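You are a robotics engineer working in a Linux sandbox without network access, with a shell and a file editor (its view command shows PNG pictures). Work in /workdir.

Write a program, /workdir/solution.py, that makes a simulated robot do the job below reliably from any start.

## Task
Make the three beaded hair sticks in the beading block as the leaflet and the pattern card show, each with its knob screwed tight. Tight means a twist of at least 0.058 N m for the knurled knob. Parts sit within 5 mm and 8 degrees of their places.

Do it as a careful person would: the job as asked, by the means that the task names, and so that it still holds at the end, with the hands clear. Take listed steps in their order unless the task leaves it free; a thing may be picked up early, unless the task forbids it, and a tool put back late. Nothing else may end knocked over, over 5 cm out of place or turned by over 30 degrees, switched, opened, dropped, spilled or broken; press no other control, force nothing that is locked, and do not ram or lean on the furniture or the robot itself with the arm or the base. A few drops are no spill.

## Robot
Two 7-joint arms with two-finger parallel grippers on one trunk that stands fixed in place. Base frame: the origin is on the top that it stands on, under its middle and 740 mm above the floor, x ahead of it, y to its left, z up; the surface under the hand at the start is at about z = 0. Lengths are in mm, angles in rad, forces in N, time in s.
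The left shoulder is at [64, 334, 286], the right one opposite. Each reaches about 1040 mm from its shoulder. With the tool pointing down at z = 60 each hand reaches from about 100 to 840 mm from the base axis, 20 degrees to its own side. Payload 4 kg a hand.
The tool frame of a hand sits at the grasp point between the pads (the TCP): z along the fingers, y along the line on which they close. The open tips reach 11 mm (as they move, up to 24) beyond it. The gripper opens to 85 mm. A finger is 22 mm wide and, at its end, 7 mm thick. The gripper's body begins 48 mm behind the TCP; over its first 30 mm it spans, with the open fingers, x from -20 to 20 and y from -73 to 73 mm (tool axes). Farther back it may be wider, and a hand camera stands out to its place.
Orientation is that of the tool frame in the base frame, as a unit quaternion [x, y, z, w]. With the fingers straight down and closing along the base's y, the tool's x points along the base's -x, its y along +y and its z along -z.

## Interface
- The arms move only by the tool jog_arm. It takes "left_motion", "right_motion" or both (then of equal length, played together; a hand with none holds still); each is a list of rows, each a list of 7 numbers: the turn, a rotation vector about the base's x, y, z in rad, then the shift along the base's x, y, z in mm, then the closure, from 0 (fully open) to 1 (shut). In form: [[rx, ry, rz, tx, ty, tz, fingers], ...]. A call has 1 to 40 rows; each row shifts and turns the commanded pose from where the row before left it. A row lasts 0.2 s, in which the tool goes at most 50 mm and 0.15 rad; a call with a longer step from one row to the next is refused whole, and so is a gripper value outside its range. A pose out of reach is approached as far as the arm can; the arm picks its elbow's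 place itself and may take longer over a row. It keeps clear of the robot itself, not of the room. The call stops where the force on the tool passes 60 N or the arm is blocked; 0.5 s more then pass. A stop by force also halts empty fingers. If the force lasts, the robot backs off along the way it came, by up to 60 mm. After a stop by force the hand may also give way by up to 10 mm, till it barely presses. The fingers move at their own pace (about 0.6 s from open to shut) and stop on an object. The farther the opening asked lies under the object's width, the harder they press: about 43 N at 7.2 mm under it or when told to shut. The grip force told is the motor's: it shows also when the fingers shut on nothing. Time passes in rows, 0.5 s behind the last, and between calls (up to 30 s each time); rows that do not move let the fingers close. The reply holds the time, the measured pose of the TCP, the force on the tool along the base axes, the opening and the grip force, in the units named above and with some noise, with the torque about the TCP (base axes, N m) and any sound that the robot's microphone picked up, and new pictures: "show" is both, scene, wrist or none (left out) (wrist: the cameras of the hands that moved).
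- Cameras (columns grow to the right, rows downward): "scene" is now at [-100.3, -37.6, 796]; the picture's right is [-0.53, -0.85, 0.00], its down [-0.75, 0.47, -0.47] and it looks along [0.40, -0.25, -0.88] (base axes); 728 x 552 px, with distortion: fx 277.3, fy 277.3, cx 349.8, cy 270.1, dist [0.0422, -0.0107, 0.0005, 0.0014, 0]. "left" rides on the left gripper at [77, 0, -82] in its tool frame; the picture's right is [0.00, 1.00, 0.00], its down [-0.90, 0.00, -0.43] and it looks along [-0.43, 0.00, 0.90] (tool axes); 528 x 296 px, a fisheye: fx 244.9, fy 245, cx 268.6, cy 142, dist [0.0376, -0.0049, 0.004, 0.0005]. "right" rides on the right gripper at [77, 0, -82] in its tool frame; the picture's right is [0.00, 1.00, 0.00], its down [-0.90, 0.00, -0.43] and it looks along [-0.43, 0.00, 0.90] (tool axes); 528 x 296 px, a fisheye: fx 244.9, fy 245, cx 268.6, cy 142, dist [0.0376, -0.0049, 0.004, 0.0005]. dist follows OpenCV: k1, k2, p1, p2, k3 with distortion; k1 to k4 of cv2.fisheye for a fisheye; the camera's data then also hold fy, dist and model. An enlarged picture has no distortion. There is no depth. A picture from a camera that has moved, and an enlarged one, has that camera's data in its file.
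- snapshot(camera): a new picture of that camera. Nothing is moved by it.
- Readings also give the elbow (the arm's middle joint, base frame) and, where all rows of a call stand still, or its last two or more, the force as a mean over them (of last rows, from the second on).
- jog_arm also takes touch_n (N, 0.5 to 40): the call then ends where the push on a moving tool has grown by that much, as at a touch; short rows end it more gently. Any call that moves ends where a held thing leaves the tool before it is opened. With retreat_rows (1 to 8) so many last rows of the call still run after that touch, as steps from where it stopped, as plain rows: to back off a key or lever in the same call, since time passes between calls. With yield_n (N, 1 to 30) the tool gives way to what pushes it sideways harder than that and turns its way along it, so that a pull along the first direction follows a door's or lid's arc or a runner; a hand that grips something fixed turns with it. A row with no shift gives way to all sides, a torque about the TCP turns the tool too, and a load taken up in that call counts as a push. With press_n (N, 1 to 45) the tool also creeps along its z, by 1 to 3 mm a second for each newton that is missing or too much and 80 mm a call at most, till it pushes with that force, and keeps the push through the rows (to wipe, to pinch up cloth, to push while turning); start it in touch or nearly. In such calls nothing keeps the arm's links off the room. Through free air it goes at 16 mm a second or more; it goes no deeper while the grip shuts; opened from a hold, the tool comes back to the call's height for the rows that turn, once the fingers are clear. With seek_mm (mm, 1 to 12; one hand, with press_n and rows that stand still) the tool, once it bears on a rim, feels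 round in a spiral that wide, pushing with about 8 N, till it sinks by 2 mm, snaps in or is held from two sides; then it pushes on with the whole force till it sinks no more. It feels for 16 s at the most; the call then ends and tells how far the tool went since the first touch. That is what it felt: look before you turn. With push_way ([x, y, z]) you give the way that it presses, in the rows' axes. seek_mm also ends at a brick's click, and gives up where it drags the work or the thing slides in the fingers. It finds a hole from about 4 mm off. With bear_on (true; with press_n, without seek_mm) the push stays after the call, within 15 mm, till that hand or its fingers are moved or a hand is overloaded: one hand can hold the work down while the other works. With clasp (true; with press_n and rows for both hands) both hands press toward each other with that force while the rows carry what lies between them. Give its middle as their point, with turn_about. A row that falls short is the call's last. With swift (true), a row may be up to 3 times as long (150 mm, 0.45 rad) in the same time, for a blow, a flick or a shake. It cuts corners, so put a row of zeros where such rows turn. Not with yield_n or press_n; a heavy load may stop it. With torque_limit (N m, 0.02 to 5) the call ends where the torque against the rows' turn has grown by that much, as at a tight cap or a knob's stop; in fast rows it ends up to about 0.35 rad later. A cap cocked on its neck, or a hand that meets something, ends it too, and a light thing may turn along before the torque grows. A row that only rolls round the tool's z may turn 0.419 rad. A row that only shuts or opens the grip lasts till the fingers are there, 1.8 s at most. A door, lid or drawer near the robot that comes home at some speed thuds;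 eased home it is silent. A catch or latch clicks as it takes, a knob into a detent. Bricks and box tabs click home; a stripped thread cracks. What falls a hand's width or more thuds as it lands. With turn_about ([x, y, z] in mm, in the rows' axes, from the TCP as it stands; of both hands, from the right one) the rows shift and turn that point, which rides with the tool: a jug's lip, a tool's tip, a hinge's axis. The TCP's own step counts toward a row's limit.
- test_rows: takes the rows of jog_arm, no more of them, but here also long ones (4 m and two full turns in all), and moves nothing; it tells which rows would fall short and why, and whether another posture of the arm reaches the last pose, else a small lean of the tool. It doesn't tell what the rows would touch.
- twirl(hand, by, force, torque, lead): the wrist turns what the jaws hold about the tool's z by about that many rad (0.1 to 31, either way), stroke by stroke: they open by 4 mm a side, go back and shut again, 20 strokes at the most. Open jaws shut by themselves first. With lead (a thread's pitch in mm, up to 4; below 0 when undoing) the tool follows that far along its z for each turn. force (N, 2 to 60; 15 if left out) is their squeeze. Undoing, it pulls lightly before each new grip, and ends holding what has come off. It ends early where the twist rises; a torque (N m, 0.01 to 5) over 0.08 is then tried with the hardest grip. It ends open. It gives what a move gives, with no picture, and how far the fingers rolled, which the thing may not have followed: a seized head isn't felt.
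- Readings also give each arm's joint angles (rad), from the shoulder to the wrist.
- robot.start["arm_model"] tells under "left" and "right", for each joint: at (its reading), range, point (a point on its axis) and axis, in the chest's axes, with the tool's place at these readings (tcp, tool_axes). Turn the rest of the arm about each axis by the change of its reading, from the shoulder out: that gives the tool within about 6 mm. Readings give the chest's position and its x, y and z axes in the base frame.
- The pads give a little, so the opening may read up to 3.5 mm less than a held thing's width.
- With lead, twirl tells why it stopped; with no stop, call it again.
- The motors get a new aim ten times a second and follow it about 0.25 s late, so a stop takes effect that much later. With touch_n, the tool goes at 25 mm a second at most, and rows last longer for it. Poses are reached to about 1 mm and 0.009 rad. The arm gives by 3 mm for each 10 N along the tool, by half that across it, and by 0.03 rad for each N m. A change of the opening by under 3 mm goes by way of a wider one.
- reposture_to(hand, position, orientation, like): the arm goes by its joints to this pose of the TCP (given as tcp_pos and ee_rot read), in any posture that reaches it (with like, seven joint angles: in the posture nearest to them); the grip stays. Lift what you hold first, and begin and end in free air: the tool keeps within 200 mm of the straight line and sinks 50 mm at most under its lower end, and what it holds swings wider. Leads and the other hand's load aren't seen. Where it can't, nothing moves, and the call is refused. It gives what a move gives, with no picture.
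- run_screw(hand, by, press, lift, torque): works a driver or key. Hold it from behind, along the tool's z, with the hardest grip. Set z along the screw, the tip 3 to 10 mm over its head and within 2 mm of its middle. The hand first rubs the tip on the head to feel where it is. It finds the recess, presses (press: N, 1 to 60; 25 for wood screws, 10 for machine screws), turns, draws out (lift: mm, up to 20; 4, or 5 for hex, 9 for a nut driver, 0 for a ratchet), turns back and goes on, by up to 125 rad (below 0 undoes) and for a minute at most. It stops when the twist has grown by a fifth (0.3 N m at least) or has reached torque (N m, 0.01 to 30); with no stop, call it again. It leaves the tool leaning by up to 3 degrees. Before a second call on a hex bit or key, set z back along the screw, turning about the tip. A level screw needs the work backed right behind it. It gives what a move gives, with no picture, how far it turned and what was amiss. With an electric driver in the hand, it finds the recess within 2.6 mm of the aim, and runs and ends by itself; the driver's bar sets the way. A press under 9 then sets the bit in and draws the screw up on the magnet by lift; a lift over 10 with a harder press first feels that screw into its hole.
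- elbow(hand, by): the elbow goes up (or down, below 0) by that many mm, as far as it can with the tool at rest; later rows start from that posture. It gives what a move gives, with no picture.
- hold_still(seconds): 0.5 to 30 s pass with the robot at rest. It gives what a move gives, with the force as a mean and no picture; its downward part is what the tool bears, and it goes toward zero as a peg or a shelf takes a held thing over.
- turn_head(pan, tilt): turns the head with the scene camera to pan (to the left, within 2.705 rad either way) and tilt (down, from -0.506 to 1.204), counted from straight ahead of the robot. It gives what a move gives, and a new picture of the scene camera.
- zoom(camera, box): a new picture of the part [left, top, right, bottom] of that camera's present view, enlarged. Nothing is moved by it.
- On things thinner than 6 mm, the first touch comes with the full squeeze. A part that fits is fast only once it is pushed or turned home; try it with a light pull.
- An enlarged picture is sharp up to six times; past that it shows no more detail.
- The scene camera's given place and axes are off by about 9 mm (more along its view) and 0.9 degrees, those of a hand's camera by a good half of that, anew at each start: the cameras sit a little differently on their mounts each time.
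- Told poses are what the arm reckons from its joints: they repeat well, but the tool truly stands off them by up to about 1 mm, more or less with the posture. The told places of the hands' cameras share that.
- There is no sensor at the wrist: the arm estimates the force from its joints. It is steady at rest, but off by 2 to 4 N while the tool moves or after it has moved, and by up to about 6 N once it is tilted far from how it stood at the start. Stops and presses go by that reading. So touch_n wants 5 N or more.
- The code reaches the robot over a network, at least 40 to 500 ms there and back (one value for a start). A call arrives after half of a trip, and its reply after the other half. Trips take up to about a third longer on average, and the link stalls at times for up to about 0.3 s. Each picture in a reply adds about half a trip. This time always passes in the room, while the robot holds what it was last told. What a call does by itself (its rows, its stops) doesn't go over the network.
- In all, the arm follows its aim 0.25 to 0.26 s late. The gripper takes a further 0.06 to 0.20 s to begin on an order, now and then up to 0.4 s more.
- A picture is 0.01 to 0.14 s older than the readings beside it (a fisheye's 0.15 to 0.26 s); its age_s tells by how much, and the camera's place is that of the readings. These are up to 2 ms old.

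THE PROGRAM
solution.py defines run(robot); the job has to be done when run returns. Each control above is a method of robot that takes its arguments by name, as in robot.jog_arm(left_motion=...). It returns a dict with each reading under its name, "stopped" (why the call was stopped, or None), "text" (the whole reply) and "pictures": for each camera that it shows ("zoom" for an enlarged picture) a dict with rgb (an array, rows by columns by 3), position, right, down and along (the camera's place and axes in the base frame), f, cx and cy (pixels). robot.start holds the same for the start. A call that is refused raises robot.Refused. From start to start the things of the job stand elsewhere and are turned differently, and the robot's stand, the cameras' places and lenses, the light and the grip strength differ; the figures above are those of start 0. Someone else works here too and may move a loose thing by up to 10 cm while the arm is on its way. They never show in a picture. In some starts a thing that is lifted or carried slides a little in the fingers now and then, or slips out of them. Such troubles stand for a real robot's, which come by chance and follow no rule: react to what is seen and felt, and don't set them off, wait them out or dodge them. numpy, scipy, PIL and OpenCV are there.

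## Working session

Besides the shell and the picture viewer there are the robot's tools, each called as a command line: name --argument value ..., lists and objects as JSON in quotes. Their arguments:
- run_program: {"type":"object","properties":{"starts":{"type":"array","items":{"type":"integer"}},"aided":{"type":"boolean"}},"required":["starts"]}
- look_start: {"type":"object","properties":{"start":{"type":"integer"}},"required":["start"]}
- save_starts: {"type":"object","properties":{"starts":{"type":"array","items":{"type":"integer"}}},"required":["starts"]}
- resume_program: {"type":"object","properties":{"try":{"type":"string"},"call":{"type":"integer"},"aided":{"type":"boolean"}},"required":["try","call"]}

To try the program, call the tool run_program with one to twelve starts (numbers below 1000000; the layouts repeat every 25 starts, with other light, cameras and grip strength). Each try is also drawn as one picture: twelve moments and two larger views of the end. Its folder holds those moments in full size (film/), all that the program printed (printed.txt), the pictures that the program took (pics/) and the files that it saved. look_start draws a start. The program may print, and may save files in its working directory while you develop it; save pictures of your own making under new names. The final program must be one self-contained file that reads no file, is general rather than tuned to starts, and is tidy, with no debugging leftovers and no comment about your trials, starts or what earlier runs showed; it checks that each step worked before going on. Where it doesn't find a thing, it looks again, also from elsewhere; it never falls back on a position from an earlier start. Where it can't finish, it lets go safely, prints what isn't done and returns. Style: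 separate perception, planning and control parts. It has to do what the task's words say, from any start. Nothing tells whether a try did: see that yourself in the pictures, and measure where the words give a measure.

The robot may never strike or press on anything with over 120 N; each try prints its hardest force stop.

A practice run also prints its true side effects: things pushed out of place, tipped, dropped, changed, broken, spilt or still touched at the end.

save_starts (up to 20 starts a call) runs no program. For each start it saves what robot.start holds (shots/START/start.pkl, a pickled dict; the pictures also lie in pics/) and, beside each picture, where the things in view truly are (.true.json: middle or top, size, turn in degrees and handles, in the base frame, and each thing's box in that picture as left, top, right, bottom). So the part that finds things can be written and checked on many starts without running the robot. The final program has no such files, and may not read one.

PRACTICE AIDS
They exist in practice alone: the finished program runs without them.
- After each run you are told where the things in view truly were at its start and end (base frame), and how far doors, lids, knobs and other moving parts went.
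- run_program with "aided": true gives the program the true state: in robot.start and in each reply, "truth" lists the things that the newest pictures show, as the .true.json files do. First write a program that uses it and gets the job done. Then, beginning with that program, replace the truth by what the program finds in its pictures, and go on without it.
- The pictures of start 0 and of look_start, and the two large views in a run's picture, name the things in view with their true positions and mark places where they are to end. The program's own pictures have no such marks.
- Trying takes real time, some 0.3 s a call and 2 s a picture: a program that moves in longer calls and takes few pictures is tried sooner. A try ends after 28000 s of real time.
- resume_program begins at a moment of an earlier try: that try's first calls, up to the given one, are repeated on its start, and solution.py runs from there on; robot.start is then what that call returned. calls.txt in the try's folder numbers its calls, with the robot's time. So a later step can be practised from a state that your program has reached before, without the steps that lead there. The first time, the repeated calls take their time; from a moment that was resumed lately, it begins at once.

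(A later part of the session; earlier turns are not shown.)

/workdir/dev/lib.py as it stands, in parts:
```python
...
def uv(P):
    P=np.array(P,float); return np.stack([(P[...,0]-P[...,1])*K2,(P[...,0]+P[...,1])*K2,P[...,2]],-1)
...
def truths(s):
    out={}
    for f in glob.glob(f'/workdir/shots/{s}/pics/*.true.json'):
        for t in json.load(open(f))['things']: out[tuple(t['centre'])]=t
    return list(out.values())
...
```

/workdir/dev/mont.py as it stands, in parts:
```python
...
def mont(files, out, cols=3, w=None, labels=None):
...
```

View /workdir/start0/pics/000_scene.png

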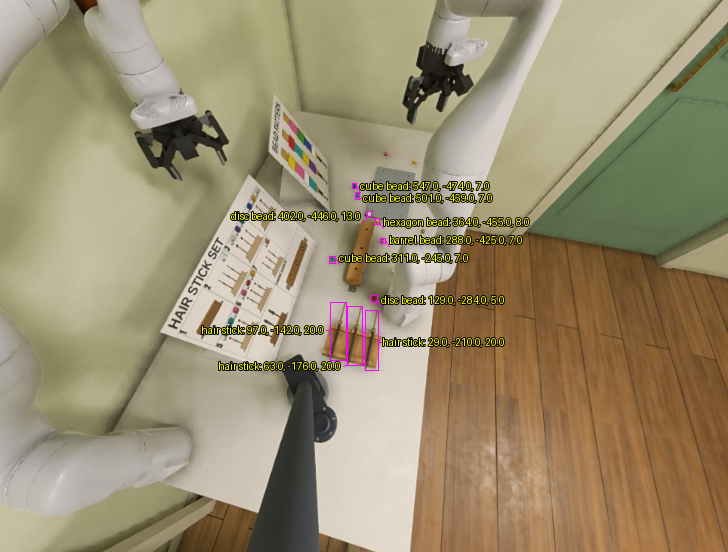

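```bash
cd /workdir/dev; for f in e4 e5 e6b e7 e9 e10 e11 e13 e14 e15; do echo "#### $f"; cat $f.py; done | cut -c1-220
```

```text
#### e4
def run(robot):
    R = Hand(robot, 'right'); L = Hand(robot, 'left')
    L.closure = 1 - 30 / 85
    L.go(W(400, -40, 200), tool_frame(d(315), d(80)))
    print(extra(L.take(robot.elbow(hand='left', by=200))), L.q)
    L.go(W(200, -40, 330), tool_frame(d(315), d(10)))
    L.go(W(0, 150, 380), tool_frame(d(315), d(0)))
    R.take(L.last)
    tip = np.array([326.6, -385.0, 173.])
    def fetch(p, az, h, w):
        F = tool_frame(d(az))
        R.go([R.p[0], R.p[1], 240])
        R.go([p[0], p[1], 240], F, closure=1 - (w + 12) / 85)
        R.go([p[0], p[1], 75], F); still(R)
        zoom_at(robot, R, p)
        R.go([p[0], p[1], 26], F, step=10, touch_n=8)
        R.go([p[0], p[1], 26], F)
        r = R.grip(0); print('grip', r['right_opening'], r['right_grasp_force'], R.p, R.force)
        zoom_at(robot, R, p)
        R.go([p[0], p[1], 240], F)
    def thread(off, zend, az=45):
        F = tool_frame(d(az))
        R.go([*(tip[:2] + off), 240], F)
        R.go([*(tip[:2] + off), 220], F)
        R.go([*(tip[:2] + off), 220], F)
        r = still(R, show='wrist'); print(R.p, truth(r, 'stick')[-1])
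        zoom_at(robot, R, R.p + [0, 0, -30])
        R.go([*(tip[:2] + off), 203], F)
        r = R.go([*(tip[:2] + off), zend], F, step=3, touch_n=6)
        r = still(R, show='wrist'); print(R.p, R.force, [t for t in r['truth'] if t['centre'][2] > 50])
        return r
    def drop():
        r = R.grip(R.opening + 10); print(extra(r))
        R.go([R.p[0], R.p[1], 240])
        r = still(R, show='wrist'); print([(t['name'], t['centre'], t['tilt'], t['yaw'], t['foot_top_z']) for t in r['truth'] if t['centre'][2] > 50])
    fetch([501, -459, 7], -56 + 45, 14, 14); thread([0, 0], 135); drop()
    fetch([547, -474, 7], 110 - 45, 14, 14); thread([1.0, 0], 150); drop()
    fetch([402, -446, 13], 0, 9, 19) if False else None
#### e5
def run(robot):
    R = Hand(robot, 'right')
    R.go(W(600, -60, 300), tool_frame(d(270)))
    R.go(W(560, -60, 250), tool_frame(d(360)))
    def shot(u, v, z, az, lean):
        R.go(W(u, v, z), tool_frame(d(az), d(lean)))
        still(R, 2)
        robot.snapshot(camera='right')
    for u, v, z in ((470, -40, 150), (430, -40, 150), (510, -40, 150), (470, 0, 150), (470, -80, 150), (470, -40, 110), (470, -40, 210)):
        shot(u, v, z, 405, 0)
    shot(470, -40, 150, 405, -25); shot(500, -40, 150, 405, 15)
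    R.go(W(500, -40, 150), tool_frame(d(405)))
    for u, v, z in ((440, -40, 150), (440, -40, 110), (440, -40, 210)):
        shot(u, v, z, 315, 0)
    shot(470, -40, 150, 315, -30)
    for u, v, z in ((470, -40, 150), (430, -40, 150), (470, -40, 110), (470, -40, 210)):
        shot(u, v, z, 235, 0)
    shot(470, -40, 150, 235, -25)
    R.go(W(500, -40, 250), tool_frame(d(315)))
    R.go([501, -459, 100], tool_frame(d(349)), closure=1 - 30 / 85)
    F = tool_frame(d(349))
    for off in ((0, 0, 100), (0, 0, 75), (0, 25, 75), (0, -25, 75), (25, 0, 75), (-25, 0, 75), (0, 0, 50), (0, 0, 30)):
        R.go(np.array([501, -459, 0]) + F @ [off[0], off[1], -off[2]], F); still(R, 2)
        zoom_at(robot, R, [501, -459, 10])
    r = R.go([501, -459, 15], F, step=1, touch_n=5); still(R, 3); print(R.p, R.force)
#### e6b
_run = run
def run(robot):
    L = Hand(robot, 'left')
    L.closure = 1 - 30 / 85
    L.go(W(400, -40, 200), tool_frame(d(315), d(80)))
    L.take(robot.elbow(hand='left', by=200))
    L.go(W(200, -40, 330), tool_frame(d(315), d(10)))
    L.go(W(0, 150, 380), tool_frame(d(315), d(0)))
    _run(robot)
#### e7
import time
def run(robot):
    R = Hand(robot, 'right'); R.closure = 1.0
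    F = tool_frame(d(45))
    def show(r): print('   ', [(t['name'][:4], t['centre'], t['tilt'], t['yaw'], t['foot_top_z']) for t in r.get('truth', []) if t['centre'][2] > 50])
    R.go([324.0, -386.4, 203], F); time.sleep(.5)
    R.go([324.0, -386.4, 188], F, step=1, touch_n=5)
    r = still(R, 3); print(R.p, R.force); show(zoom_at(robot, R, R.p + [0, 0, -20]))
    for k in range(3):
        r = R.take(robot.twirl(hand='right', by=12, force=20, torque=0.07, lead=0.7))
        print(extra(r), R.p, R.force, r['right_moment'], R.opening, r['t'], r['stopped'])
        show(zoom_at(robot, R, R.p + [0, 0, -20], 60))
    R.go([R.p[0], R.p[1], 240])
    show(still(R, show='wrist'))
#### e9
import time
def run(robot):
    R = Hand(robot, 'right'); R.closure = 1.0; L = Hand(robot, 'left')
    KL = Kin(START0, 'left')
    F = tool_frame(d(45))
    def show(r): print('   ', [(t['name'][:4], t['centre'], t['tilt'], t['yaw'], t['foot_top_z']) for t in r.get('truth', []) if t['centre'][2] > 50 and t['name'][:4] in ('hair', 'knur')])
    def repost(p, Rm):
        q = ik(KL, p, Rm)
        try:
            r = L.take(robot.reposture_to(hand='left', position=[float(x) for x in p], orientation=[float(x) for x in Rot.from_matrix(Rm).as_quat()], like=[float(x) for x in q]))
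            print('repost', q, L.q, L.p - p, r['t'], extra(r))
        except robot.Refused as e:
            print('refused', e)
    G = tool_frame(d(315 - 70 + 180), -d(45)); g = W(505, -40, 80) - 8 * G[:, 2]
    print(robot.start['t'], L.q)
    repost(g - 60 * G[:, 2] + [0, 0, 180], G)
    L.go(g - 60 * G[:, 2], G, closure=1 - 25 / 85, touch_n=10)
    time.sleep(.5); robot.snapshot(camera='left'); robot.snapshot(camera='scene')
    L.go(g, G, step=10, touch_n=10)
    r = L.grip(0); print(L.opening, L.force, extra(r))
    R.go([*W(505, -40, 0)[:2], 220], F); time.sleep(.5)
    r = zoom_at(robot, R, R.p + [0, 0, -30]); show(r)
    robot.snapshot(camera='left'); robot.snapshot(camera='scene')
#### e10
import time
def run(robot):
    R = Hand(robot, 'right'); R.closure = 1.0; L = Hand(robot, 'left'); L.closure = 1.
    F = tool_frame(d(45))
    def show(r): print('   ', [(t['name'][:4], t['centre'], t['tilt'], t['yaw'], t['foot_top_z']) for t in r.get('truth', []) if t['centre'][2] > 50 and t['name'][:4] in ('hair', 'knur')])
    xy = R.p[:2] + DXY
    R.go([*xy, 204], F); R.go([*xy, 203], F)
    R.go([*xy, 188], F, step=1, touch_n=6)
    r = still(R, 3); print(R.p, R.force); show(zoom_at(robot, R, R.p + [0, 0, -20]))
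    for k in range(5):
        r = R.take(robot.twirl(hand='right', by=8, force=25, torque=0.075, lead=0.7))
        print(extra(r), R.p, R.force, r['right_moment'], R.opening, R.q[6], r['t'], r['stopped'])
        R.closure = 1 - R.opening / 85
        show(robot.zoom(camera='right', box=[220, 110, 320, 210]))
    R.go([R.p[0], R.p[1], 240])
    show(still(R, show='wrist'))
#### e11
import time
def run(robot):
    R = Hand(robot, 'right'); R.closure = 1.0; L = Hand(robot, 'left'); L.closure = 1.
    def show(r): print('   ', [(t['name'][:4], t['centre'], t['tilt'], t['yaw'], t['foot_top_z']) for t in r.get('truth', []) if t['centre'][2] > 50 and t['name'][:4] in ('hair', 'knur')])
    L.grip(25)
    cmd = R.p.copy(); R0 = R.R.copy()
    for step in ([20, 0, 20], [0, 3, 0], [1, 0, 0], [0, .5, 0], [0, 0, -1], [-21, -3.5, -19]):
        cmd = cmd + step
        R.jog([[0, 0, 0, *step, 1]]); out = [np.round(R.p - cmd, 1).tolist()]
        for k in range(3):
            R.take(robot.hold_still(seconds=.5)); out.append(np.round(R.p - cmd, 1).tolist())
        print(step, out, np.round(Rot.from_matrix(R.R @ R0.T).as_rotvec(), 3))
    show(zoom_at(robot, R, R.p + [0, 0, -30]))
    print(R.p)
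    R.jog([[0, 0, 0, -2.7, -3.7, -17, 1]]); print(R.p)
    r = R.jog([[0, 0, 0, 0, 0, -1, 1]] * 12, touch_n=8); print(R.p, R.force, r['stopped'])
    r = still(R, 3); print(R.p, R.force); show(zoom_at(robot, R, R.p + [0, 0, -20]))
    if R.p[2] > 197.5:
        r = R.jog([[0, 0, 0, 0, 0, 0, 1]] * 3, press_n=6, seek_mm=3); print(R.p, R.force, r['stopped'], extra(r))
        show(zoom_at(robot, R, R.p + [0, 0, -20]))
    if R.p[2] > 197.5: return
    L.grip(0); print(L.force, R.take(L.last)['right_ft_force'], R.p)
    for k in range(6):
        r = R.take(robot.twirl(hand='right', by=8, force=25, torque=0.075, lead=0.7))
        print(extra(r), R.p, R.force, r['right_moment'], R.opening, R.q[6], r['t'], r['stopped'])
        R.closure = 1 - R.opening / 85
        show(robot.zoom(camera='right', box=[220, 110, 320, 210]))
#### e13
import time
def run(robot):
    R = Hand(robot, 'right'); R.closure = 1.0; L = Hand(robot, 'left'); L.closure = 1.
    def show(r): print('   ', len(r.get('truth', [])), [(t['name'][:4], t['centre'], t['yaw'], t['foot_top_z']) for t in r.get('truth', []) if t['centre'][2] > 50 and t['name'][:4] in ('hair', 'knur', 'disc')])
    OPEN, GRIP = 1 - 20 / 85, 1 - 11.6 / 85
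    robot.turn_head(pan=2.0, tilt=0.); robot.zoom(camera='left', box=[0, 200, 60, 260])
    def look(): show(robot.zoom(camera='right', box=[224, 130, 312, 218]))
    def rep(tag, r): print(tag, R.p, R.force, r['right_moment'][2], R.opening, r['right_grasp_force'], R.q[[0, 2, 4, 6]], r['right_elbow'], r['t'], r['stopped'], extra(r))
    look()
    r = R.jog([[0, 0, 0, 0, 0, 0, OPEN]] + [[0, 0, .4, 0, 0, 0, OPEN]] * 3 + [[0, 0, 0, 0, 0, 0, GRIP]]); rep('start', r)
    for k in range(8):
        r = R.jog([[0, 0, -.41, 0, 0, -.7 * .41 / 6.28 * (R.p[2] > 193), GRIP]] * 12); rep('turn', r)
        look()
        if r['stopped']: break
        r = R.jog([[0, 0, 0, 0, 0, 0, OPEN]] + [[0, 0, .41, 0, 0, 0, OPEN]] * 12 + [[0, 0, 0, 0, 0, 0, GRIP]]); rep('back', r)
    r = R.take(robot.twirl(hand='right', by=4, force=25, torque=0.075, lead=0.7)); rep('twirl', r)
    R.closure = 1 - R.opening / 85
    look()
#### e14
import time
def run(robot):
    H = {s: Hand(robot, s) for s in ('left', 'right')}
    KK = {s: Kin(robot.start, s) for s in H}
    t0 = time.time(); log = open("log.txt", "w", buffering=1); last = [0]
    def repost(s, p, Rm):
        h = H[s]
        qs = [q for q in (ik(KK[s], p, Rm, 0, f) for f in (0, 1)) if q is not None and (np.abs(q) < KK[s].lim[:, 1]).all()]
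        q = min(qs, key=lambda q: np.abs(q - h.q).sum()); q0 = h.q; t = h.last['t']
        try:
            r = h.take(robot.reposture_to(hand=s, position=[float(x) for x in p], orientation=[float(x) for x in Rot.from_matrix(Rm).as_quat()], like=[float(x) for x in q]))
            log.write("%s dq %s dt %.1f qerr %.2f perr %s %s %s\n" % (s, np.round(q - q0, 1), r["t"] - last[0], np.abs(h.q - q).max(), np.round(h.p - p, 1), r["stopped"], extra(r))); last[0] = r["t"]
        except robot.Refused as e:
            print(s, 'refused', e)
        time.sleep(.4)
    def snap(s): robot.snapshot(camera=s)
    def zoom(s, box): robot.zoom(camera=s, box=box)
    robot.zoom(camera='scene', box=[243, 184, 485, 368])
    for u in (800, 620, 440):
        repost('right', W(u, -130, 340), tool_frame(d(225), d(-20))); snap('right')
    zoom('right', [176, 0, 352, 296]); zoom('right', [132, 30, 396, 178])
    for u in (450, 800):
        repost('right', W(u, -190, 330), tool_frame(d(225))); snap('right')
        zoom('right', [84, 0, 274, 190]); zoom('right', [254, 0, 444, 190])
    for u in (800, 450):
        repost('right', W(u, -20, 330), tool_frame(d(45))); snap('right')
        zoom('right', [84, 0, 274, 190]); zoom('right', [254, 0, 444, 190])
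    for u, v, z, az in ((440, -40, 200, 45), (430, -40, 130, 45), (450, -40, 150, 315), (440, -50, 130, 235), (450, -70, 200, 235)):
        repost('right', W(u, v, z), tool_frame(d(az))); snap('right')
    repost('right', W(700, -250, 330), tool_frame(d(270)))
    repost('left', W(300, 100, 400), tool_frame(d(270)))
    repost('left', W(300, -30, 330), tool_frame(d(315))); snap('left')
    for u, v, z, az, l in ((370, -30, 190, 260, 0), (370, -30, 170, 315, 20), (390, -40, 130, 315, 45), (400, -30, 150, 10, 10)):
        repost('left', W(u, v, z), tool_frame(d(az), d(l))); snap('left')
    repost('left', W(300, -40, 300), tool_frame(d(315)))
    repost('left', W(195, -50, 200), tool_frame(d(315))); snap('left'); zoom('left', [140, 0, 396, 256])
    repost('left', W(195, -32, 110), tool_frame(d(315))); snap('left'); zoom('left', [140, 30, 396, 286])
    repost('left', W(300, -40, 300), tool_frame(d(315)))
    repost('left', W(480, -40, 260), tool_frame(d(315), d(90))); snap('left')
    print('real', time.time() - t0)
#### e15
import time
def run(robot):
    R = Hand(robot, 'right'); R.closure = 1.0; L = Hand(robot, 'left'); L.closure = 1.
    def show(r): print('   ', len(r.get('truth', [])), [(t['name'][:4], t['centre'], t['yaw'], t['foot_top_z']) for t in r.get('truth', []) if t['centre'][2] > 50 and t['name'][:4] in ('hair', 'knur', 'disc')])
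    OPEN, GRIP = 1 - 19 / 85, 1 - 11.6 / 85
    robot.turn_head(pan=2.0, tilt=0.); robot.zoom(camera='left', box=[0, 0, 20, 20])
    def look(): show(robot.zoom(camera='right', box=[254, 160, 284, 190]))
    def rep(tag, r): print(tag, R.p, R.force, r['right_moment'][2], R.opening, r['right_grasp_force'], R.q[[0, 6]], r['t'], r['stopped'], extra(r))
    r = R.jog([[0, 0, 0, 0, 0, 0, OPEN]] + [[0, 0, .4, 0, 0, 0, OPEN]] * 3 + [[0, 0, 0, 0, 0, 0, GRIP]]); rep('start', r)
    for k in range(4):
        rows = [[0, 0, 0, 0, 0, 0, GRIP]] + [[0, 0, -.41, 0, 0, 0, GRIP]] * 12 + [[0, 0, 0, 0, 0, 0, OPEN]] + [[0, 0, .41, 0, 0, 0, OPEN]] * 12
        r = R.jog(rows, swift=bool(k % 2)); rep('stroke', r)
    look()
    for k in range(4):
        rows = [[0, 0, 0, 0, 0, 0, GRIP]] + [[0, 0, -.41, 0, 0, -.1, GRIP]] * 12 + [[0, 0, 0, 0, 0, 0, OPEN]] + [[0, 0, .41, 0, 0, 0.05, OPEN]] * 12
        r = R.jog(rows[:13]); rep('turn', r); r = R.jog(rows[13:]); rep('back', r)
        if k > 1: look()
    for tq in (0.06, 0.075, 0.075, 0.1, 0.14, 0.2, 0.3):
        r = R.take(robot.twirl(hand='right', by=2, force=25, torque=tq, lead=0.7)); rep('twirl %.3f' % tq, r)
        look()
```

```bash
cd /workdir; cat runs/006_start0/printed.txt | cut -c1-230 | tail -45; ls runs/006_start0/pics | head -80 | tr '\n' ' '
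```

```text
s1 roll15 every row is in reach
s1 roll25 every row is in reach
s1 roll25 lean15 every row is in reach
s2 plain every row is in reach
s2 lean15 every row is in reach
s1 shaft every row is in reach
left go [ 115.4 -160.4   36. ] err [-0.3  0.8 -0.7] [ 0.001 -0.003 -0.   ] q [ 1.599  0.775  0.222  1.689 -0.234  0.703 -0.475] F [-0.3  0.6  0.6] None t 14.4 open 29.9 []
12.1 42.3 []
left go [ 115.4 -160.4  150. ] err [-0.1  0.3  0.3] [ 0.002  0.004 -0.002] q [ 1.632  0.593  0.283  1.587 -0.192  0.99  -0.504] F [-1.   0.1 -1.3] None t 17.4 open 12.1 []
[([29.0, -210.0, 20.0], 90, [12.0, 27.0]), ([63.0, -176.0, 20.0], 90, [12.0, 27.0]), ([98.0, -143.0, 135.0], 90, [127.0, 143.0])] [ 115.8 -160.2  150.2]
left go [ 183.8 -240.4  220. ] err [ 0.1 -1.2  0.7] [ 0.004  0.001 -0.002] q [ 1.717  0.553  0.4    1.485 -0.01   0.853 -0.609] F [-1.4  1.3  0.6] None t 20.0 open 12.1 []
left go [ 275.8 -332.3  200. ] err [-1.1 -0.3 -0.2] [-0.002 -0.002 -0.005] q [ 1.248  1.119 -0.494  1.834  2.529  1.655 -2.649] F [-1.8  2.   2.8] None t 25.8 open 11.7 []
h1 lean90 yaw-20 z118 every row is in reach
h1 lean90 yaw-20 z175 every row is in reach
h1 lean90 yaw-10 z118 left hand would fall short: row 1 (row 1: the arm would meet the robot's body; short by 24.0 mm and 0.035 rad; no clear posture reaches the last pose from here; it does with the tool turned by [-0.157
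h1 lean90 yaw-10 z175 left hand would fall short: row 1 (row 1: the arm would meet the robot's body; short by 10.0 mm and 0.017 rad; no clear posture reaches the last pose from here; it does with the tool turned by [-0.157
h1 lean90 yaw0 z118 left hand would fall short: row 1 (row 1: the arm would meet the robot's body; short by 27.0 mm and 0.0 rad; no clear posture reaches the last pose from here; it does with the tool turned by [0.0, 0.0
h1 lean90 yaw0 z175 left hand would fall short: row 1 (row 1: the arm would meet the robot's body; short by 15.0 mm and 0.0 rad; no clear posture reaches the last pose from here; it does with the tool turned by [0.0, 0.0
h1 lean90 yaw10 z118 every row is in reach
h1 lean90 yaw10 z175 every row is in reach
h1 lean90 yaw20 z118 every row is in reach
h1 lean90 yaw20 z175 every row is in reach
h1 lean75 yaw-20 z118 every row is in reach
h1 lean75 yaw-20 z175 every row is in reach
h1 lean75 yaw-10 z118 every row is in reach
h1 lean75 yaw-10 z175 every row is in reach
h1 lean75 yaw0 z118 every row is in reach
h1 lean75 yaw0 z175 every row is in reach
h1 lean75 yaw10 z118 every row is in reach
h1 lean75 yaw10 z175 every row is in reach
h1 lean75 yaw20 z118 every row is in reach
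h1 lean75 yaw20 z175 every row is in reach
left go [ 317.5 -374.1  175. ] err [-0.2  0.6 -0.8] [-0.    -0.    -0.001] q [ 1.21   1.192 -0.452  1.66   2.595  1.522 -2.618] F [-2.5  2.2  3.9] None t 28.6 open 11.7 []
left go [ 317.5 -374.1  170. ] err [1.2 0.3 0.3] [-0.    -0.     0.002] q [ 1.208  1.201 -0.449  1.655  2.601  1.522 -2.621] F [-2.1  1.7  4. ] None t 29.4 open 11.7 []
[([29.0, -210.0, 20.0], 90, [12.0, 27.0]), ([63.0, -176.0, 20.0], 90, [12.0, 27.0]), ([328.0, -384.0, 145.0], 0, [61.0, 229.0])] [ 318.6 -373.8  170.6]
left go [ 317.5 -374.1  150. ] err [-0.2 -0.   0.4] [-0.    -0.     0.005] q [ 1.216  1.246 -0.44   1.634  2.615  1.543 -2.641] F [-1.   1.1  3.5] None t 32.2 open 11.7 []
left go [ 317.5 -374.1  135. ] err [-0.4  0.2 -0.8] [-0.    -0.    -0.001] q [ 1.22   1.279 -0.431  1.618  2.625  1.552 -2.651] F [-1.5  2.7  4.4] None t 33.6 open 11.7 []
left go [ 317.5 -374.1  125. ] err [-0.3 -0.   0. ] [-0.001 -0.001  0.002] q [ 1.223  1.299 -0.428  1.607  2.63   1.555 -2.66 ] F [-1.5  1.7  5. ] None t 34.8 open 11.7 []
left go [ 317.5 -374.1  115. ] err [ 0.4 -0.1 -0.5] [0.001 0.001 0.002] q [ 1.225  1.321 -0.421  1.593  2.639  1.562 -2.667] F [-2.3  1.9  4. ] None t 36.0 open 11.7 []
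left go [ 317.5 -374.1  105. ] err [ 0.7 -1.   9.1] [-0.008 -0.006  0.005] q [ 1.229  1.33  -0.419  1.583  2.642  1.571 -2.67 ] F [-2.2  2.3  4.8] stopped in row 3 (left hand): the force on the tool changed by as much as was asked
[([29.0, -210.0, 20.0], 90, [12.0, 27.0]), ([63.0, -176.0, 20.0], 90, [12.0, 27.0]), ([328.0, -385.0, 89.0], 1, [5.0, 173.0])] [ 318.  -374.6  114.2] [-0.5  2.2  4.4]
[]
[([29.0, -210.0, 20.0], 90, [12.0, 27.0]), ([63.0, -176.0, 20.0], 90, [12.0, 27.0]), ([327.0, -385.0, 89.0], 1, [5.0, 173.0])]
left go [ 282.8 -339.4  125. ] err [ 0.9  0.6 -0.3] [-0.    -0.     0.002] q [ 1.255  1.292 -0.454  1.738  2.597  1.693 -2.704] F [-0.5  2.2  2.2] None t 42.0 open 30.4 []
[([29.0, -210.0, 20.0], 90, [12.0, 27.0]), ([63.0, -176.0, 20.0], 90, [12.0, 27.0]), ([327.0, -385.0, 89.0], 1, [5.0, 173.0])]
000_left.json 000_left.png 000_right.json 000_right.png 000_scene.json 000_scene.png 008_zoom.json 008_zoom.png 020_left.json 020_left.png 046_left.json 046_left.png 046_scene.json 046_scene.png 053_left.json 053_left.png 055_left.json 055_left.png 058_left.json 058_left.png 059_zoom.json 059_zoom.png 060_zoom.json 060_zoom.png 
```

View /workdir/dev/leaf.png

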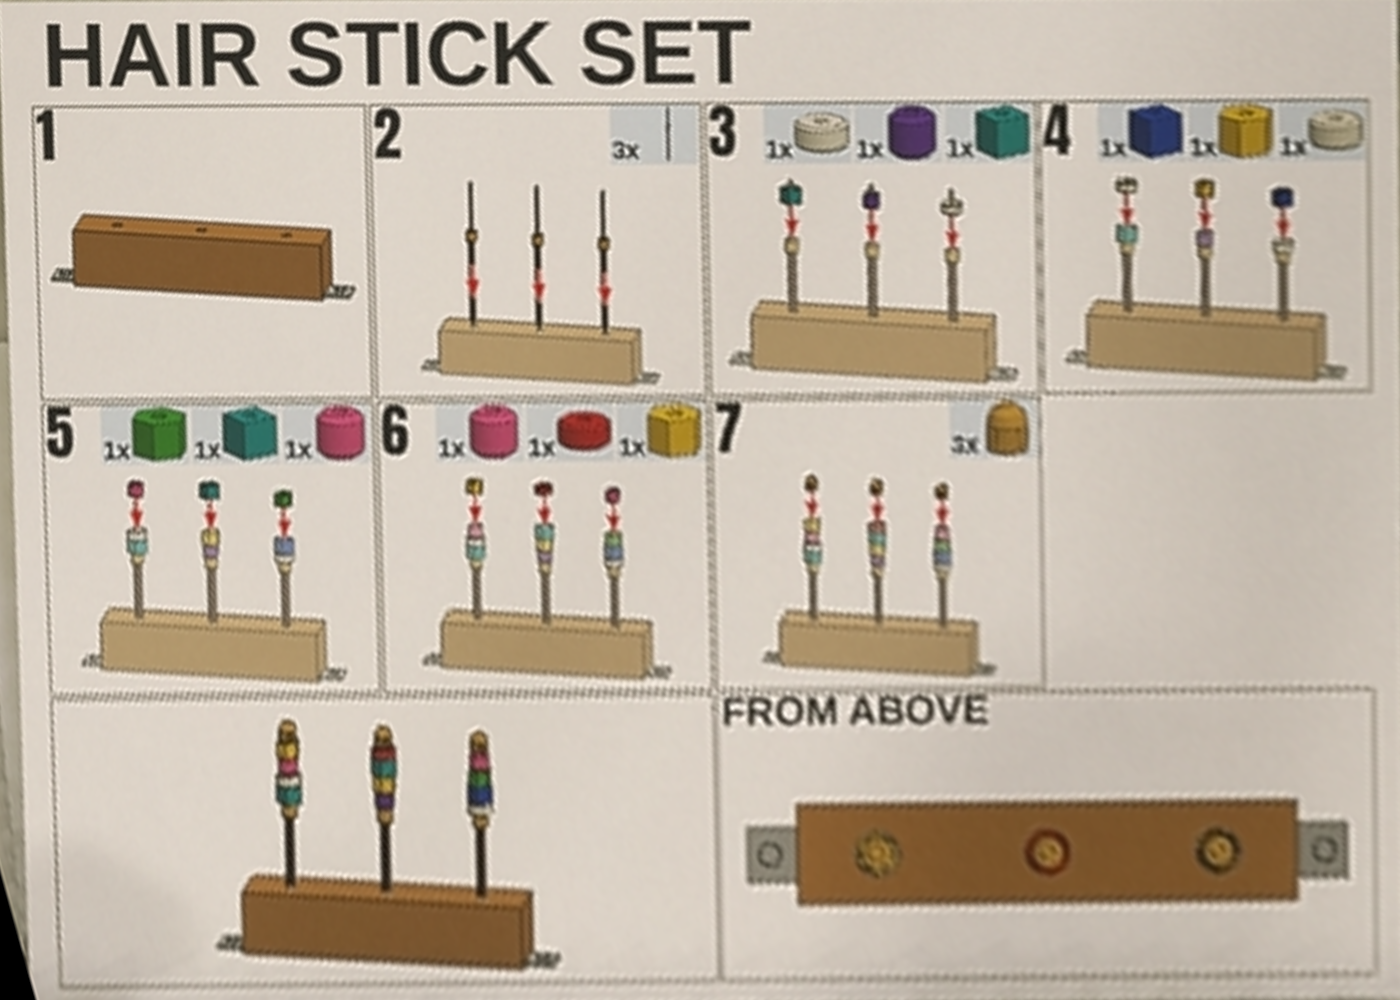

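```bash
cd /workdir; cat dev/mont.py; python dev/mont.py 2>&1 | tail -1; python - <<'E'
import cv2,numpy as np,glob
F=sorted(glob.glob('runs/019_start12/pics/*.png'))
print(len(F))
ims=[cv2.imread(F[i]) for i in (9,15,18,26,31,33)]
cv2.imwrite('dev/m.png',np.vstack([np.hstack(ims[:3]),np.hstack(ims[3:])]))
E
python - <<'E'
exec(open('/workdir/dev/lib.py').read())
for s in (0,6):
    for t in truths(s): print(s,t['name'],uv(t['centre']),t['size'],t.get('tilt'),t.get('yaw'))
print(truths(0)[0])
E
```

```text
import sys, cv2, numpy as np
def mont(files, out, cols=3, w=None, labels=None):
    ims=[cv2.imread(f) if isinstance(f,str) else f for f in files]
    W=w or max(i.shape[1] for i in ims)
    ims=[cv2.resize(i,(W,int(round(i.shape[0]*W/i.shape[1]))),interpolation=cv2.INTER_AREA if W<i.shape[1] else cv2.INTER_CUBIC) for i in ims]
    for k,(i,f) in enumerate(zip(ims,files)):
        cv2.putText(i,labels[k] if labels else (f.split('/')[-1][:-4] if isinstance(f,str) else str(k)),(3,14),0,0.45,(0,0,255),1)
    rows=[]
    for k in range(0,len(ims),cols):
        r=ims[k:k+cols]; H=max(i.shape[0] for i in r)
        r=[np.pad(i,((0,H-i.shape[0]),(0,0),(0,0))) for i in r]
        r+= [np.zeros((H,W,3),np.uint8)]*(cols-len(r))
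        rows.append(np.hstack(r))
    cv2.imwrite(out,np.vstack(rows))
if __name__=='__main__':
    mont(sys.argv[3:],'/workdir/dev/m.png',int(sys.argv[1]),int(sys.argv[2]))
IndexError: list index out of range
36
0 hair stick [ 169.   -127.99   20.  ] [12.0, 12.0, 168.0] 90 45.0
0 cube bead [393.15  46.67   7.  ] [20.0, 20.0, 14.0] 0 -130.0
0 disc bead [ 397.39 -158.39    5.  ] [19.0, 19.0, 9.0] 0 -77.0
0 barrel bead [504.17 -96.87   7.  ] [15.0, 15.0, 14.0] 0 -44.0
0 hexagon bead [579.12 -64.35   8.  ] [16.0, 18.0, 12.0] 90 -155.0
0 hair stick [169.  -79.9  20. ] [12.0, 12.0, 168.0] 90 45.0
0 barrel bead [ 528.21 -252.44    7.  ] [15.0, 15.0, 14.0] 0 27.0
0 hexagon bead [ 908.63 -152.03    6.  ] [16.0, 18.0, 12.0] 0 -71.0
0 cube bead [678.82  29.7    7.  ] [20.0, 20.0, 14.0] 0 -56.0
0 disc bead [ 292.04 -109.6     5.  ] [19.0, 19.0, 9.0] 0 165.0
0 hair stick [169.   -31.82  20.  ] [12.0, 12.0, 168.0] 90 45.0
0 disc bead [599.63 -31.11  13.  ] [19.0, 19.0, 9.0] 0 44.0
0 cube bead [721.96  51.62   7.  ] [20.0, 20.0, 14.0] 0 110.0
0 hexagon bead [ 480.83 -200.82    6.  ] [16.0, 18.0, 12.0] 0 57.0
0 barrel bead [924.19 -33.23   7.  ] [15.0, 15.0, 14.0] 0 -158.0
0 knurled knob [ 483.66 -243.24    8.  ] [14.0, 14.0, 15.0] 0 -144.0
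6 hair stick [ 169.   -127.99   20.  ] [12.0, 12.0, 168.0] 90 45.0
6 cube bead [702.86  35.36   7.  ] [20.0, 20.0, 14.0] 0 -55.0
6 disc bead [ 401.64 -124.45    5.  ] [19.0, 19.0, 9.0] 0 160.0
6 barrel bead [ 625.79 -127.99   15.  ] [15.0, 15.0, 14.0] 0 101.0
6 hexagon bead [ 675.99 -125.87   14.  ] [16.0, 18.0, 12.0] 0 -19.0
6 hair stick [169.  -79.9  20. ] [12.0, 12.0, 168.0] 90 45.0
6 barrel bead [ 776.4  -125.87   15.  ] [15.0, 15.0, 14.0] 0 -136.0
6 hexagon bead [ 357.09 -152.03    6.  ] [16.0, 18.0, 12.0] 0 -70.0
6 cube bead [780.65 -86.27  15.  ] [20.0, 20.0, 14.0] 0 164.0
6 disc bead [333.75  24.04   5.  ] [19.0, 19.0, 9.0] 0 -177.0
6 hair stick [169.   -31.82  20.  ] [12.0, 12.0, 168.0] 90 45.0
6 disc bead [472.35  18.38   5.  ] [19.0, 19.0, 9.0] 0 -2.0
6 cube bead [ 446.89 -168.29    7.  ] [20.0, 20.0, 14.0] 0 63.0
6 hexagon bead [637.81 -56.57  14.  ] [16.0, 18.0, 12.0] 0 49.0
6 barrel bead [ 534.57 -132.94    7.  ] [15.0, 15.0, 14.0] 0 -147.0
6 knurled knob [ 550.84 -200.11    8.  ] [14.0, 14.0, 15.0] 0 -23.0
{'name': 'hair stick', 'centre': [29.0, -210.0, 20.0], 'size': [12.0, 12.0, 168.0], 'yaw': 45.0, 'tilt': 90, 'foot_top_z': [12.0, 27.0], 'box': [133, -139, 170, -105]}
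```

View /workdir/dev/m.png

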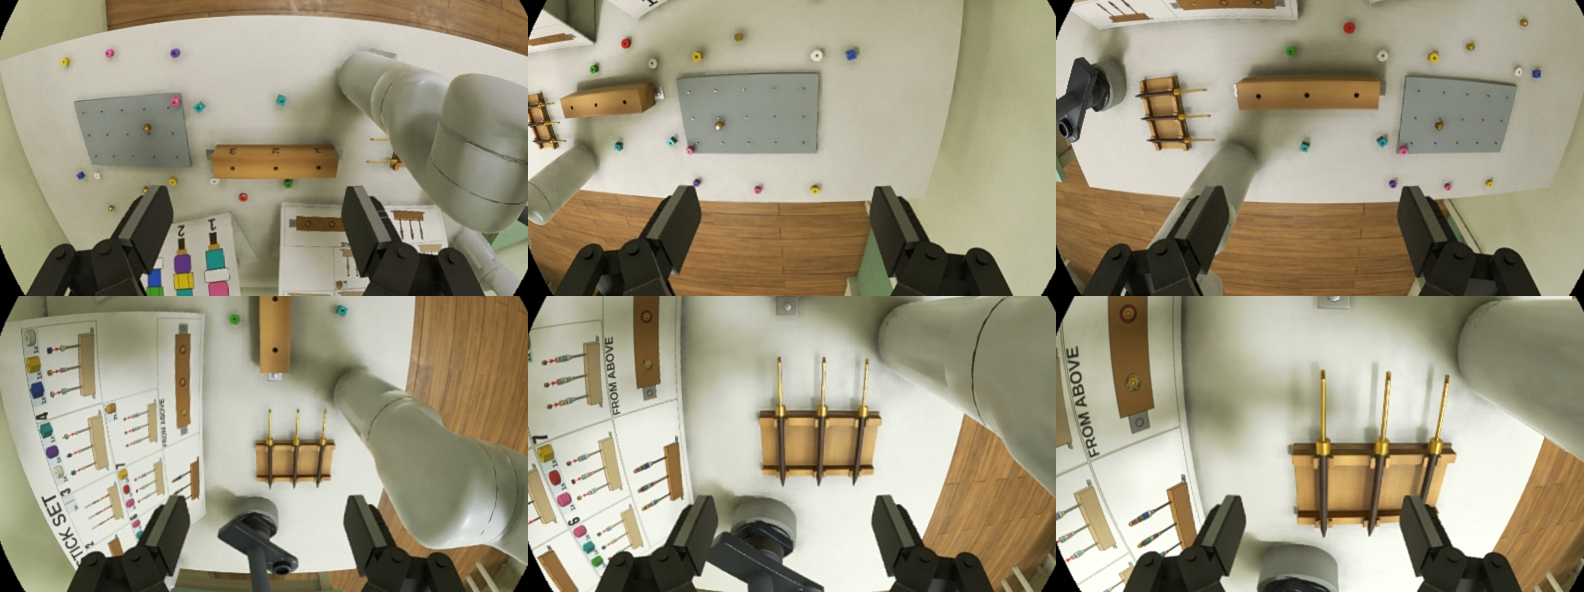

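```bash
cd /workdir; cut -c1-250 runs/015_start0/printed.txt | head -14; echo; cut -c1-160 runs/019_start12/log.txt 2>/dev/null || ls runs/019_start12; echo; cut -c1-260 runs/020_start0/printed.txt | tail -22
```

```text
[ 328.9 -385.   220.5] [ 329.089 -390.095]
[ 329.1 -390.   201.4]
[ 329.1 -390.   201.4]
[ 329.3 -390.1  195.9] [-0.1  1.7  2.2] stopped in row 10 (right hand): the force on the tool changed by as much as was asked; the commanded pose now lies on the row's line, as far along as the tool got
[ 329.4 -390.   195.9] [-0.1  2.   1.9]
    [('hair', [329.0, -387.0, 89.0], 2, -15.0, [5.0, 173.0])]
[-1.1  1.4  0.4] [0.6, 0.8, 0.8] [ 328. -386.  196.]
['fingers rolled: 7.994', 'strokes: 4'] [ 327.4 -385.4  194.7] [-0.7 -2.6 -0.8] [0.46, 0.04, 0.29] 21.1 -0.709 261.3 None
    [('hair', [328.0, -385.0, 89.0], 0, -14.0, [5.0, 173.0])]
['fingers rolled: 7.994', 'strokes: 4'] [ 328.4 -386.3  193.3] [1.5 1.2 2.4] [-0.04, 0.36, 0.25] 21.1 -2.396 295.7 None
    [('hair', [328.0, -385.0, 89.0], 0, -14.0, [5.0, 173.0])]
['fingers rolled: 7.994', 'strokes: 4'] [ 328.5 -386.1  192.3] [0.2 0.9 0.4] [0.16, 0.24, 0.29] 21.1 -0.97 339.4 None
    [('hair', [328.0, -385.0, 89.0], 0, -13.0, [5.0, 173.0])]
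['fingers rolled: 7.994', 'strokes: 4'] [ 329.1 -386.   190.9] [-0.7  0.9 -1. ] [0.23, -0.11, 0.07] 21.1 -2.681 373.8 None

right dq [-1.   0.3 -0.8 -0.4 -0.1  0.1  1. ] dt 4.2 qerr 0.04 perr [ 0.1 -0.3 -0.8] None []
right dq [-0.1 -0.4 -0.   0.6  0.  -0.2  0.1] dt 3.5 qerr 0.06 perr [-0.7  0.3  0.1] None []
right dq [-0.2 -0.4 -0.1  0.4  0.   0.1  0.1] dt 3.1 qerr 0.02 perr [-0.   0.9 -0.4] None []
right dq [ 0.2  0.  -0.  -0.   0.3 -0.1 -0.3] dt 4.0 qerr 0.00 perr [ 0.3  0.1 -0.3] None []
right dq [-0.   0.9 -0.  -1.  -0.   0.1  0. ] dt 5.3 qerr 0.03 perr [-0.  -0.2 -0.3] None []
right dq [ 0.3  0.1 -0.  -0.1  0.   0.   2.8] dt 11.1 qerr 0.01 perr [-0.1  0.  -0.1] None []
right dq [ 0.5 -0.8  0.   1.  -0.  -0.2 -0.5] dt 5.3 qerr 0.00 perr [-0.3  0.  -0.2] None []
right dq [-0.   0.1 -0.   0.4  0.  -0.5  0. ] dt 4.3 qerr 0.02 perr [-0.4  0.1 -0.4] None []
right dq [ 0.   0.2 -0.   0.2 -0.  -0.3 -0. ] dt 2.9 qerr 0.01 perr [-0.4  0.   0. ] None []
right dq [-0.1 -0.  -0.  -0.1  0.   0.1 -1.5] dt 6.3 qerr 0.08 perr [ 0.1  0.1 -0.6] None []
right dq [-0.1  0.  -0.1  0.1  0.  -0.1 -1.4] dt 5.9 qerr 0.02 perr [ 0.2 -0.3 -0.1] None []
right dq [-0.1 -0.2 -0.  -0.1  0.   0.3  0.1] dt 2.9 qerr 0.06 perr [-0.  -0.2  0.5] None []
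right dq [-0.8  0.4 -0.1 -0.9 -0.   0.5  1.4] dt 5.7 qerr 0.00 perr [-0.2 -0.3 -0.7] None []
left dq [ 0.5 -0.2  0.1  0.1 -0.1  0.2 -2. ] dt 7.3 qerr 0.02 perr [-0.3  0.  -0.2] None []
left dq [ 0.2  0.2 -0.  -0.   0.  -0.1 -1. ] dt 4.3 qerr 0.01 perr [ 0.1 -0.1 -0.7] None []
left dq [-0.1  0.2 -0.   0.   0.  -0.2  1. ] dt 4.8 qerr 0.02 perr [ 0.3  0.2 -0.4] None []
left dq [ 0.1 -0.2  0.   0.5  0.2 -0.6 -1.2] dt 5.5 qerr 0.01 perr [-0.1  0.1  0.6] None []
left dq [ 0.1  0.  -0.   0.4  1.3 -0.3 -1.3] dt 5.8 qerr 0.01 perr [0.1 0.3 0.6] None []
left dq [-0.2  0.2 -0.  -0.9 -1.3  0.9  0.5] dt 5.7 qerr 0.01 perr [ 0.3  0.7 -0.4] None []
left dq [ 0.  -0.3 -0.   0.1 -0.2  0.2  1. ] dt 4.7 qerr 0.04 perr [-0.2  0.   0.1] None []
left dq [ 0.1 -0.1  0.   0.6 -0.  -0.4 -0.1] dt 2.9 qerr 0.02 perr [ 0.2 -0.2  0.2] None []
left dq [-0.   0.1  0.   0.2 -0.  -0.3  0. ] dt 3.1 qerr 0.02 perr [-0.3  0.  -0.6] None []
left dq [-0.1  0.   0.  -0.8 -0.   0.7  0.1] dt 4.3 qerr 0.02 perr [0.3 0.1 0.3] None []
left dq [ 0.2  0.2  0.   0.9 -0.8 -2.8  0.9] dt 9.4 qerr 0.02 perr [ 0.2  0.2 -0.2] None []

turn [ 329.4 -385.4  194.9] [ 0.   3.4 -0.8] 0.2 13.6 3.5 [ 1.065 -1.993] 289.2 None []
back [ 328.5 -386.2  195.6] [0.2 1.2 1.1] 0.25 18.7 0.1 [-1.169  1.939] 294.4 None []
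turn [ 329.3 -385.5  194.6] [-0.8  3.   1. ] 0.15 13.6 4.4 [ 1.058 -1.962] 299.9 None []
back [ 328.6 -385.4  196.1] [ 0.7  0.5 -1.1] 0.13 18.7 0.1 [-1.14   1.962] 305.1 None []
    16 [('hair', [328.0, -385.0, 89.0], -14.0, [5.0, 173.0]), ('disc', [329.0, -385.0, 162.0], 137.0, [157.0, 166.0]), ('knur', [329.0, -385.0, 174.0], -99.0, [166.0, 181.0])]
turn [ 329.1 -385.3  194.9] [0.  0.7 0.8] 0.21 13.6 5.3 [ 1.079 -1.993] 310.4 None []
back [ 328.7 -385.8  195.7] [ 1.6 -1.1  0.7] 0.1 18.7 0.0 [-1.182  1.923] 315.6 None []
    16 [('hair', [328.0, -385.0, 89.0], -14.0, [5.0, 173.0]), ('disc', [329.0, -385.0, 161.0], 137.0, [157.0, 166.0]), ('knur', [329.0, -385.0, 173.0], 29.0, [166.0, 181.0])]
twirl 0.060 [ 328.8 -386.   195.5] [-1.1  2.   0.1] 0.09 21.1 0.1 [-1.136  1.751] 327.5 the twist at the wrist rose to the torque asked for ['fingers rolled: 0.052', 'strokes: 2']
    16 [('hair', [328.0, -385.0, 89.0], -14.0, [5.0, 173.0]), ('disc', [329.0, -385.0, 161.0], 137.0, [157.0, 166.0]), ('knur', [328.0, -385.0, 173.0], 16.0, [166.0, 181.0])]
twirl 0.075 [ 328.8 -385.9  195.4] [1.  0.2 0.8] 0.2 21.1 0.1 [-1.1    1.625] 339.3 the twist at the wrist rose to the torque asked for ['fingers rolled: 0.035', 'strokes: 2']
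    16 [('hair', [328.0, -385.0, 89.0], -13.0, [5.0, 173.0]), ('disc', [329.0, -385.0, 161.0], 137.0, [157.0, 166.0]), ('knur', [328.0, -385.0, 173.0], 6.0, [166.0, 181.0])]
twirl 0.075 [ 328.7 -386.   195.3] [1.5 1.  1.6] 0.23 21.1 0.1 [-1.086  1.597] 350.9 the twist at the wrist rose to the torque asked for ['fingers rolled: 0.017', 'strokes: 2']
    16 [('hair', [328.0, -385.0, 89.0], -13.0, [5.0, 173.0]), ('disc', [329.0, -385.0, 161.0], 137.0, [157.0, 166.0]), ('knur', [328.0, -385.0, 173.0], 2.0, [166.0, 181.0])]
twirl 0.100 [ 328.6 -386.   195.2] [-0.9  1.6  1.6] -0.17 21.1 0.1 [-1.051  1.459] 362.7 the twist at the wrist rose to the torque asked for ['fingers rolled: 0.035', 'strokes: 2']
    16 [('hair', [328.0, -385.0, 89.0], -13.0, [5.0, 173.0]), ('disc', [329.0, -385.0, 161.0], 137.0, [157.0, 166.0])]
twirl 0.140 [ 328.5 -386.   195.1] [ 0.3  0.7 -0.3] -0.13 21.1 0.1 [-1.009  1.283] 375.2 the twist at the wrist rose to the torque asked for ['fingers rolled: 0.035', 'strokes: 2']
    16 [('hair', [328.0, -385.0, 89.0], -12.0, [5.0, 173.0]), ('disc', [329.0, -385.0, 161.0], 138.0, [157.0, 166.0]), ('knur', [329.0, -385.0, 173.0], -20.0, [166.0, 181.0])]
twirl 0.200 [ 328.4 -383.6  195.3] [ 0.1 -0.4 -0.6] 0.3 20.9 0.0 [-0.407 -0.581] 384.9 None ['fingers rolled: 2.007', 'strokes: 2']
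    16 [('hair', [329.0, -385.0, 89.0], -104.0, [5.0, 173.0]), ('disc', [329.0, -384.0, 161.0], 44.0, [157.0, 166.0]), ('knur', [329.0, -384.0, 173.0], -118.0, [166.0, 181.0])]
twirl 0.300 [ 328.3 -384.1  195. ] [-0.9  0.1 -0.7] 0.14 20.0 0.0 [-0.098 -2.534] 394.5 None ['fingers rolled: 2.007', 'strokes: 2']
    16 [('hair', [328.0, -385.0, 89.0], 152.0, [5.0, 173.0]), ('disc', [328.0, -384.0, 161.0], -61.0, [157.0, 166.0]), ('knur', [329.0, -385.0, 173.0], 136.0, [166.0, 181.0])]
```

```bash
cd /workdir; ls runs/013_start0/pics runs/015_start0/pics | tr '\n' ' '; python - <<'E'
import cv2,numpy as np,glob
from dev.mont import mont
F=sorted(glob.glob('runs/019_start12/pics/*.png'))
mont(['runs/006_start0/pics/020_left.png','runs/006_start0/pics/046_left.png',F[35],F[32],F[34],'runs/006_start0/pics/008_zoom.png'],'dev/m.png',3,528)
E
```

```text
runs/013_start0/pics: 164_scene.json 164_scene.png 169_zoom.json 169_zoom.png 172_zoom.json 172_zoom.png 175_zoom.json 175_zoom.png 177_zoom.json 177_zoom.png 179_zoom.json 179_zoom.png 181_zoom.json 181_zoom.png 183_right.json 183_right.png  runs/015_start0/pics: 194_zoom.json 194_zoom.png 201_zoom.json 201_zoom.png 207_zoom.json 207_zoom.png 210_zoom.json 210_zoom.png 213_zoom.json 213_zoom.png 216_zoom.json 216_zoom.png 219_zoom.json 219_zoom.png 221_zoom.json 221_zoom.png 
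```

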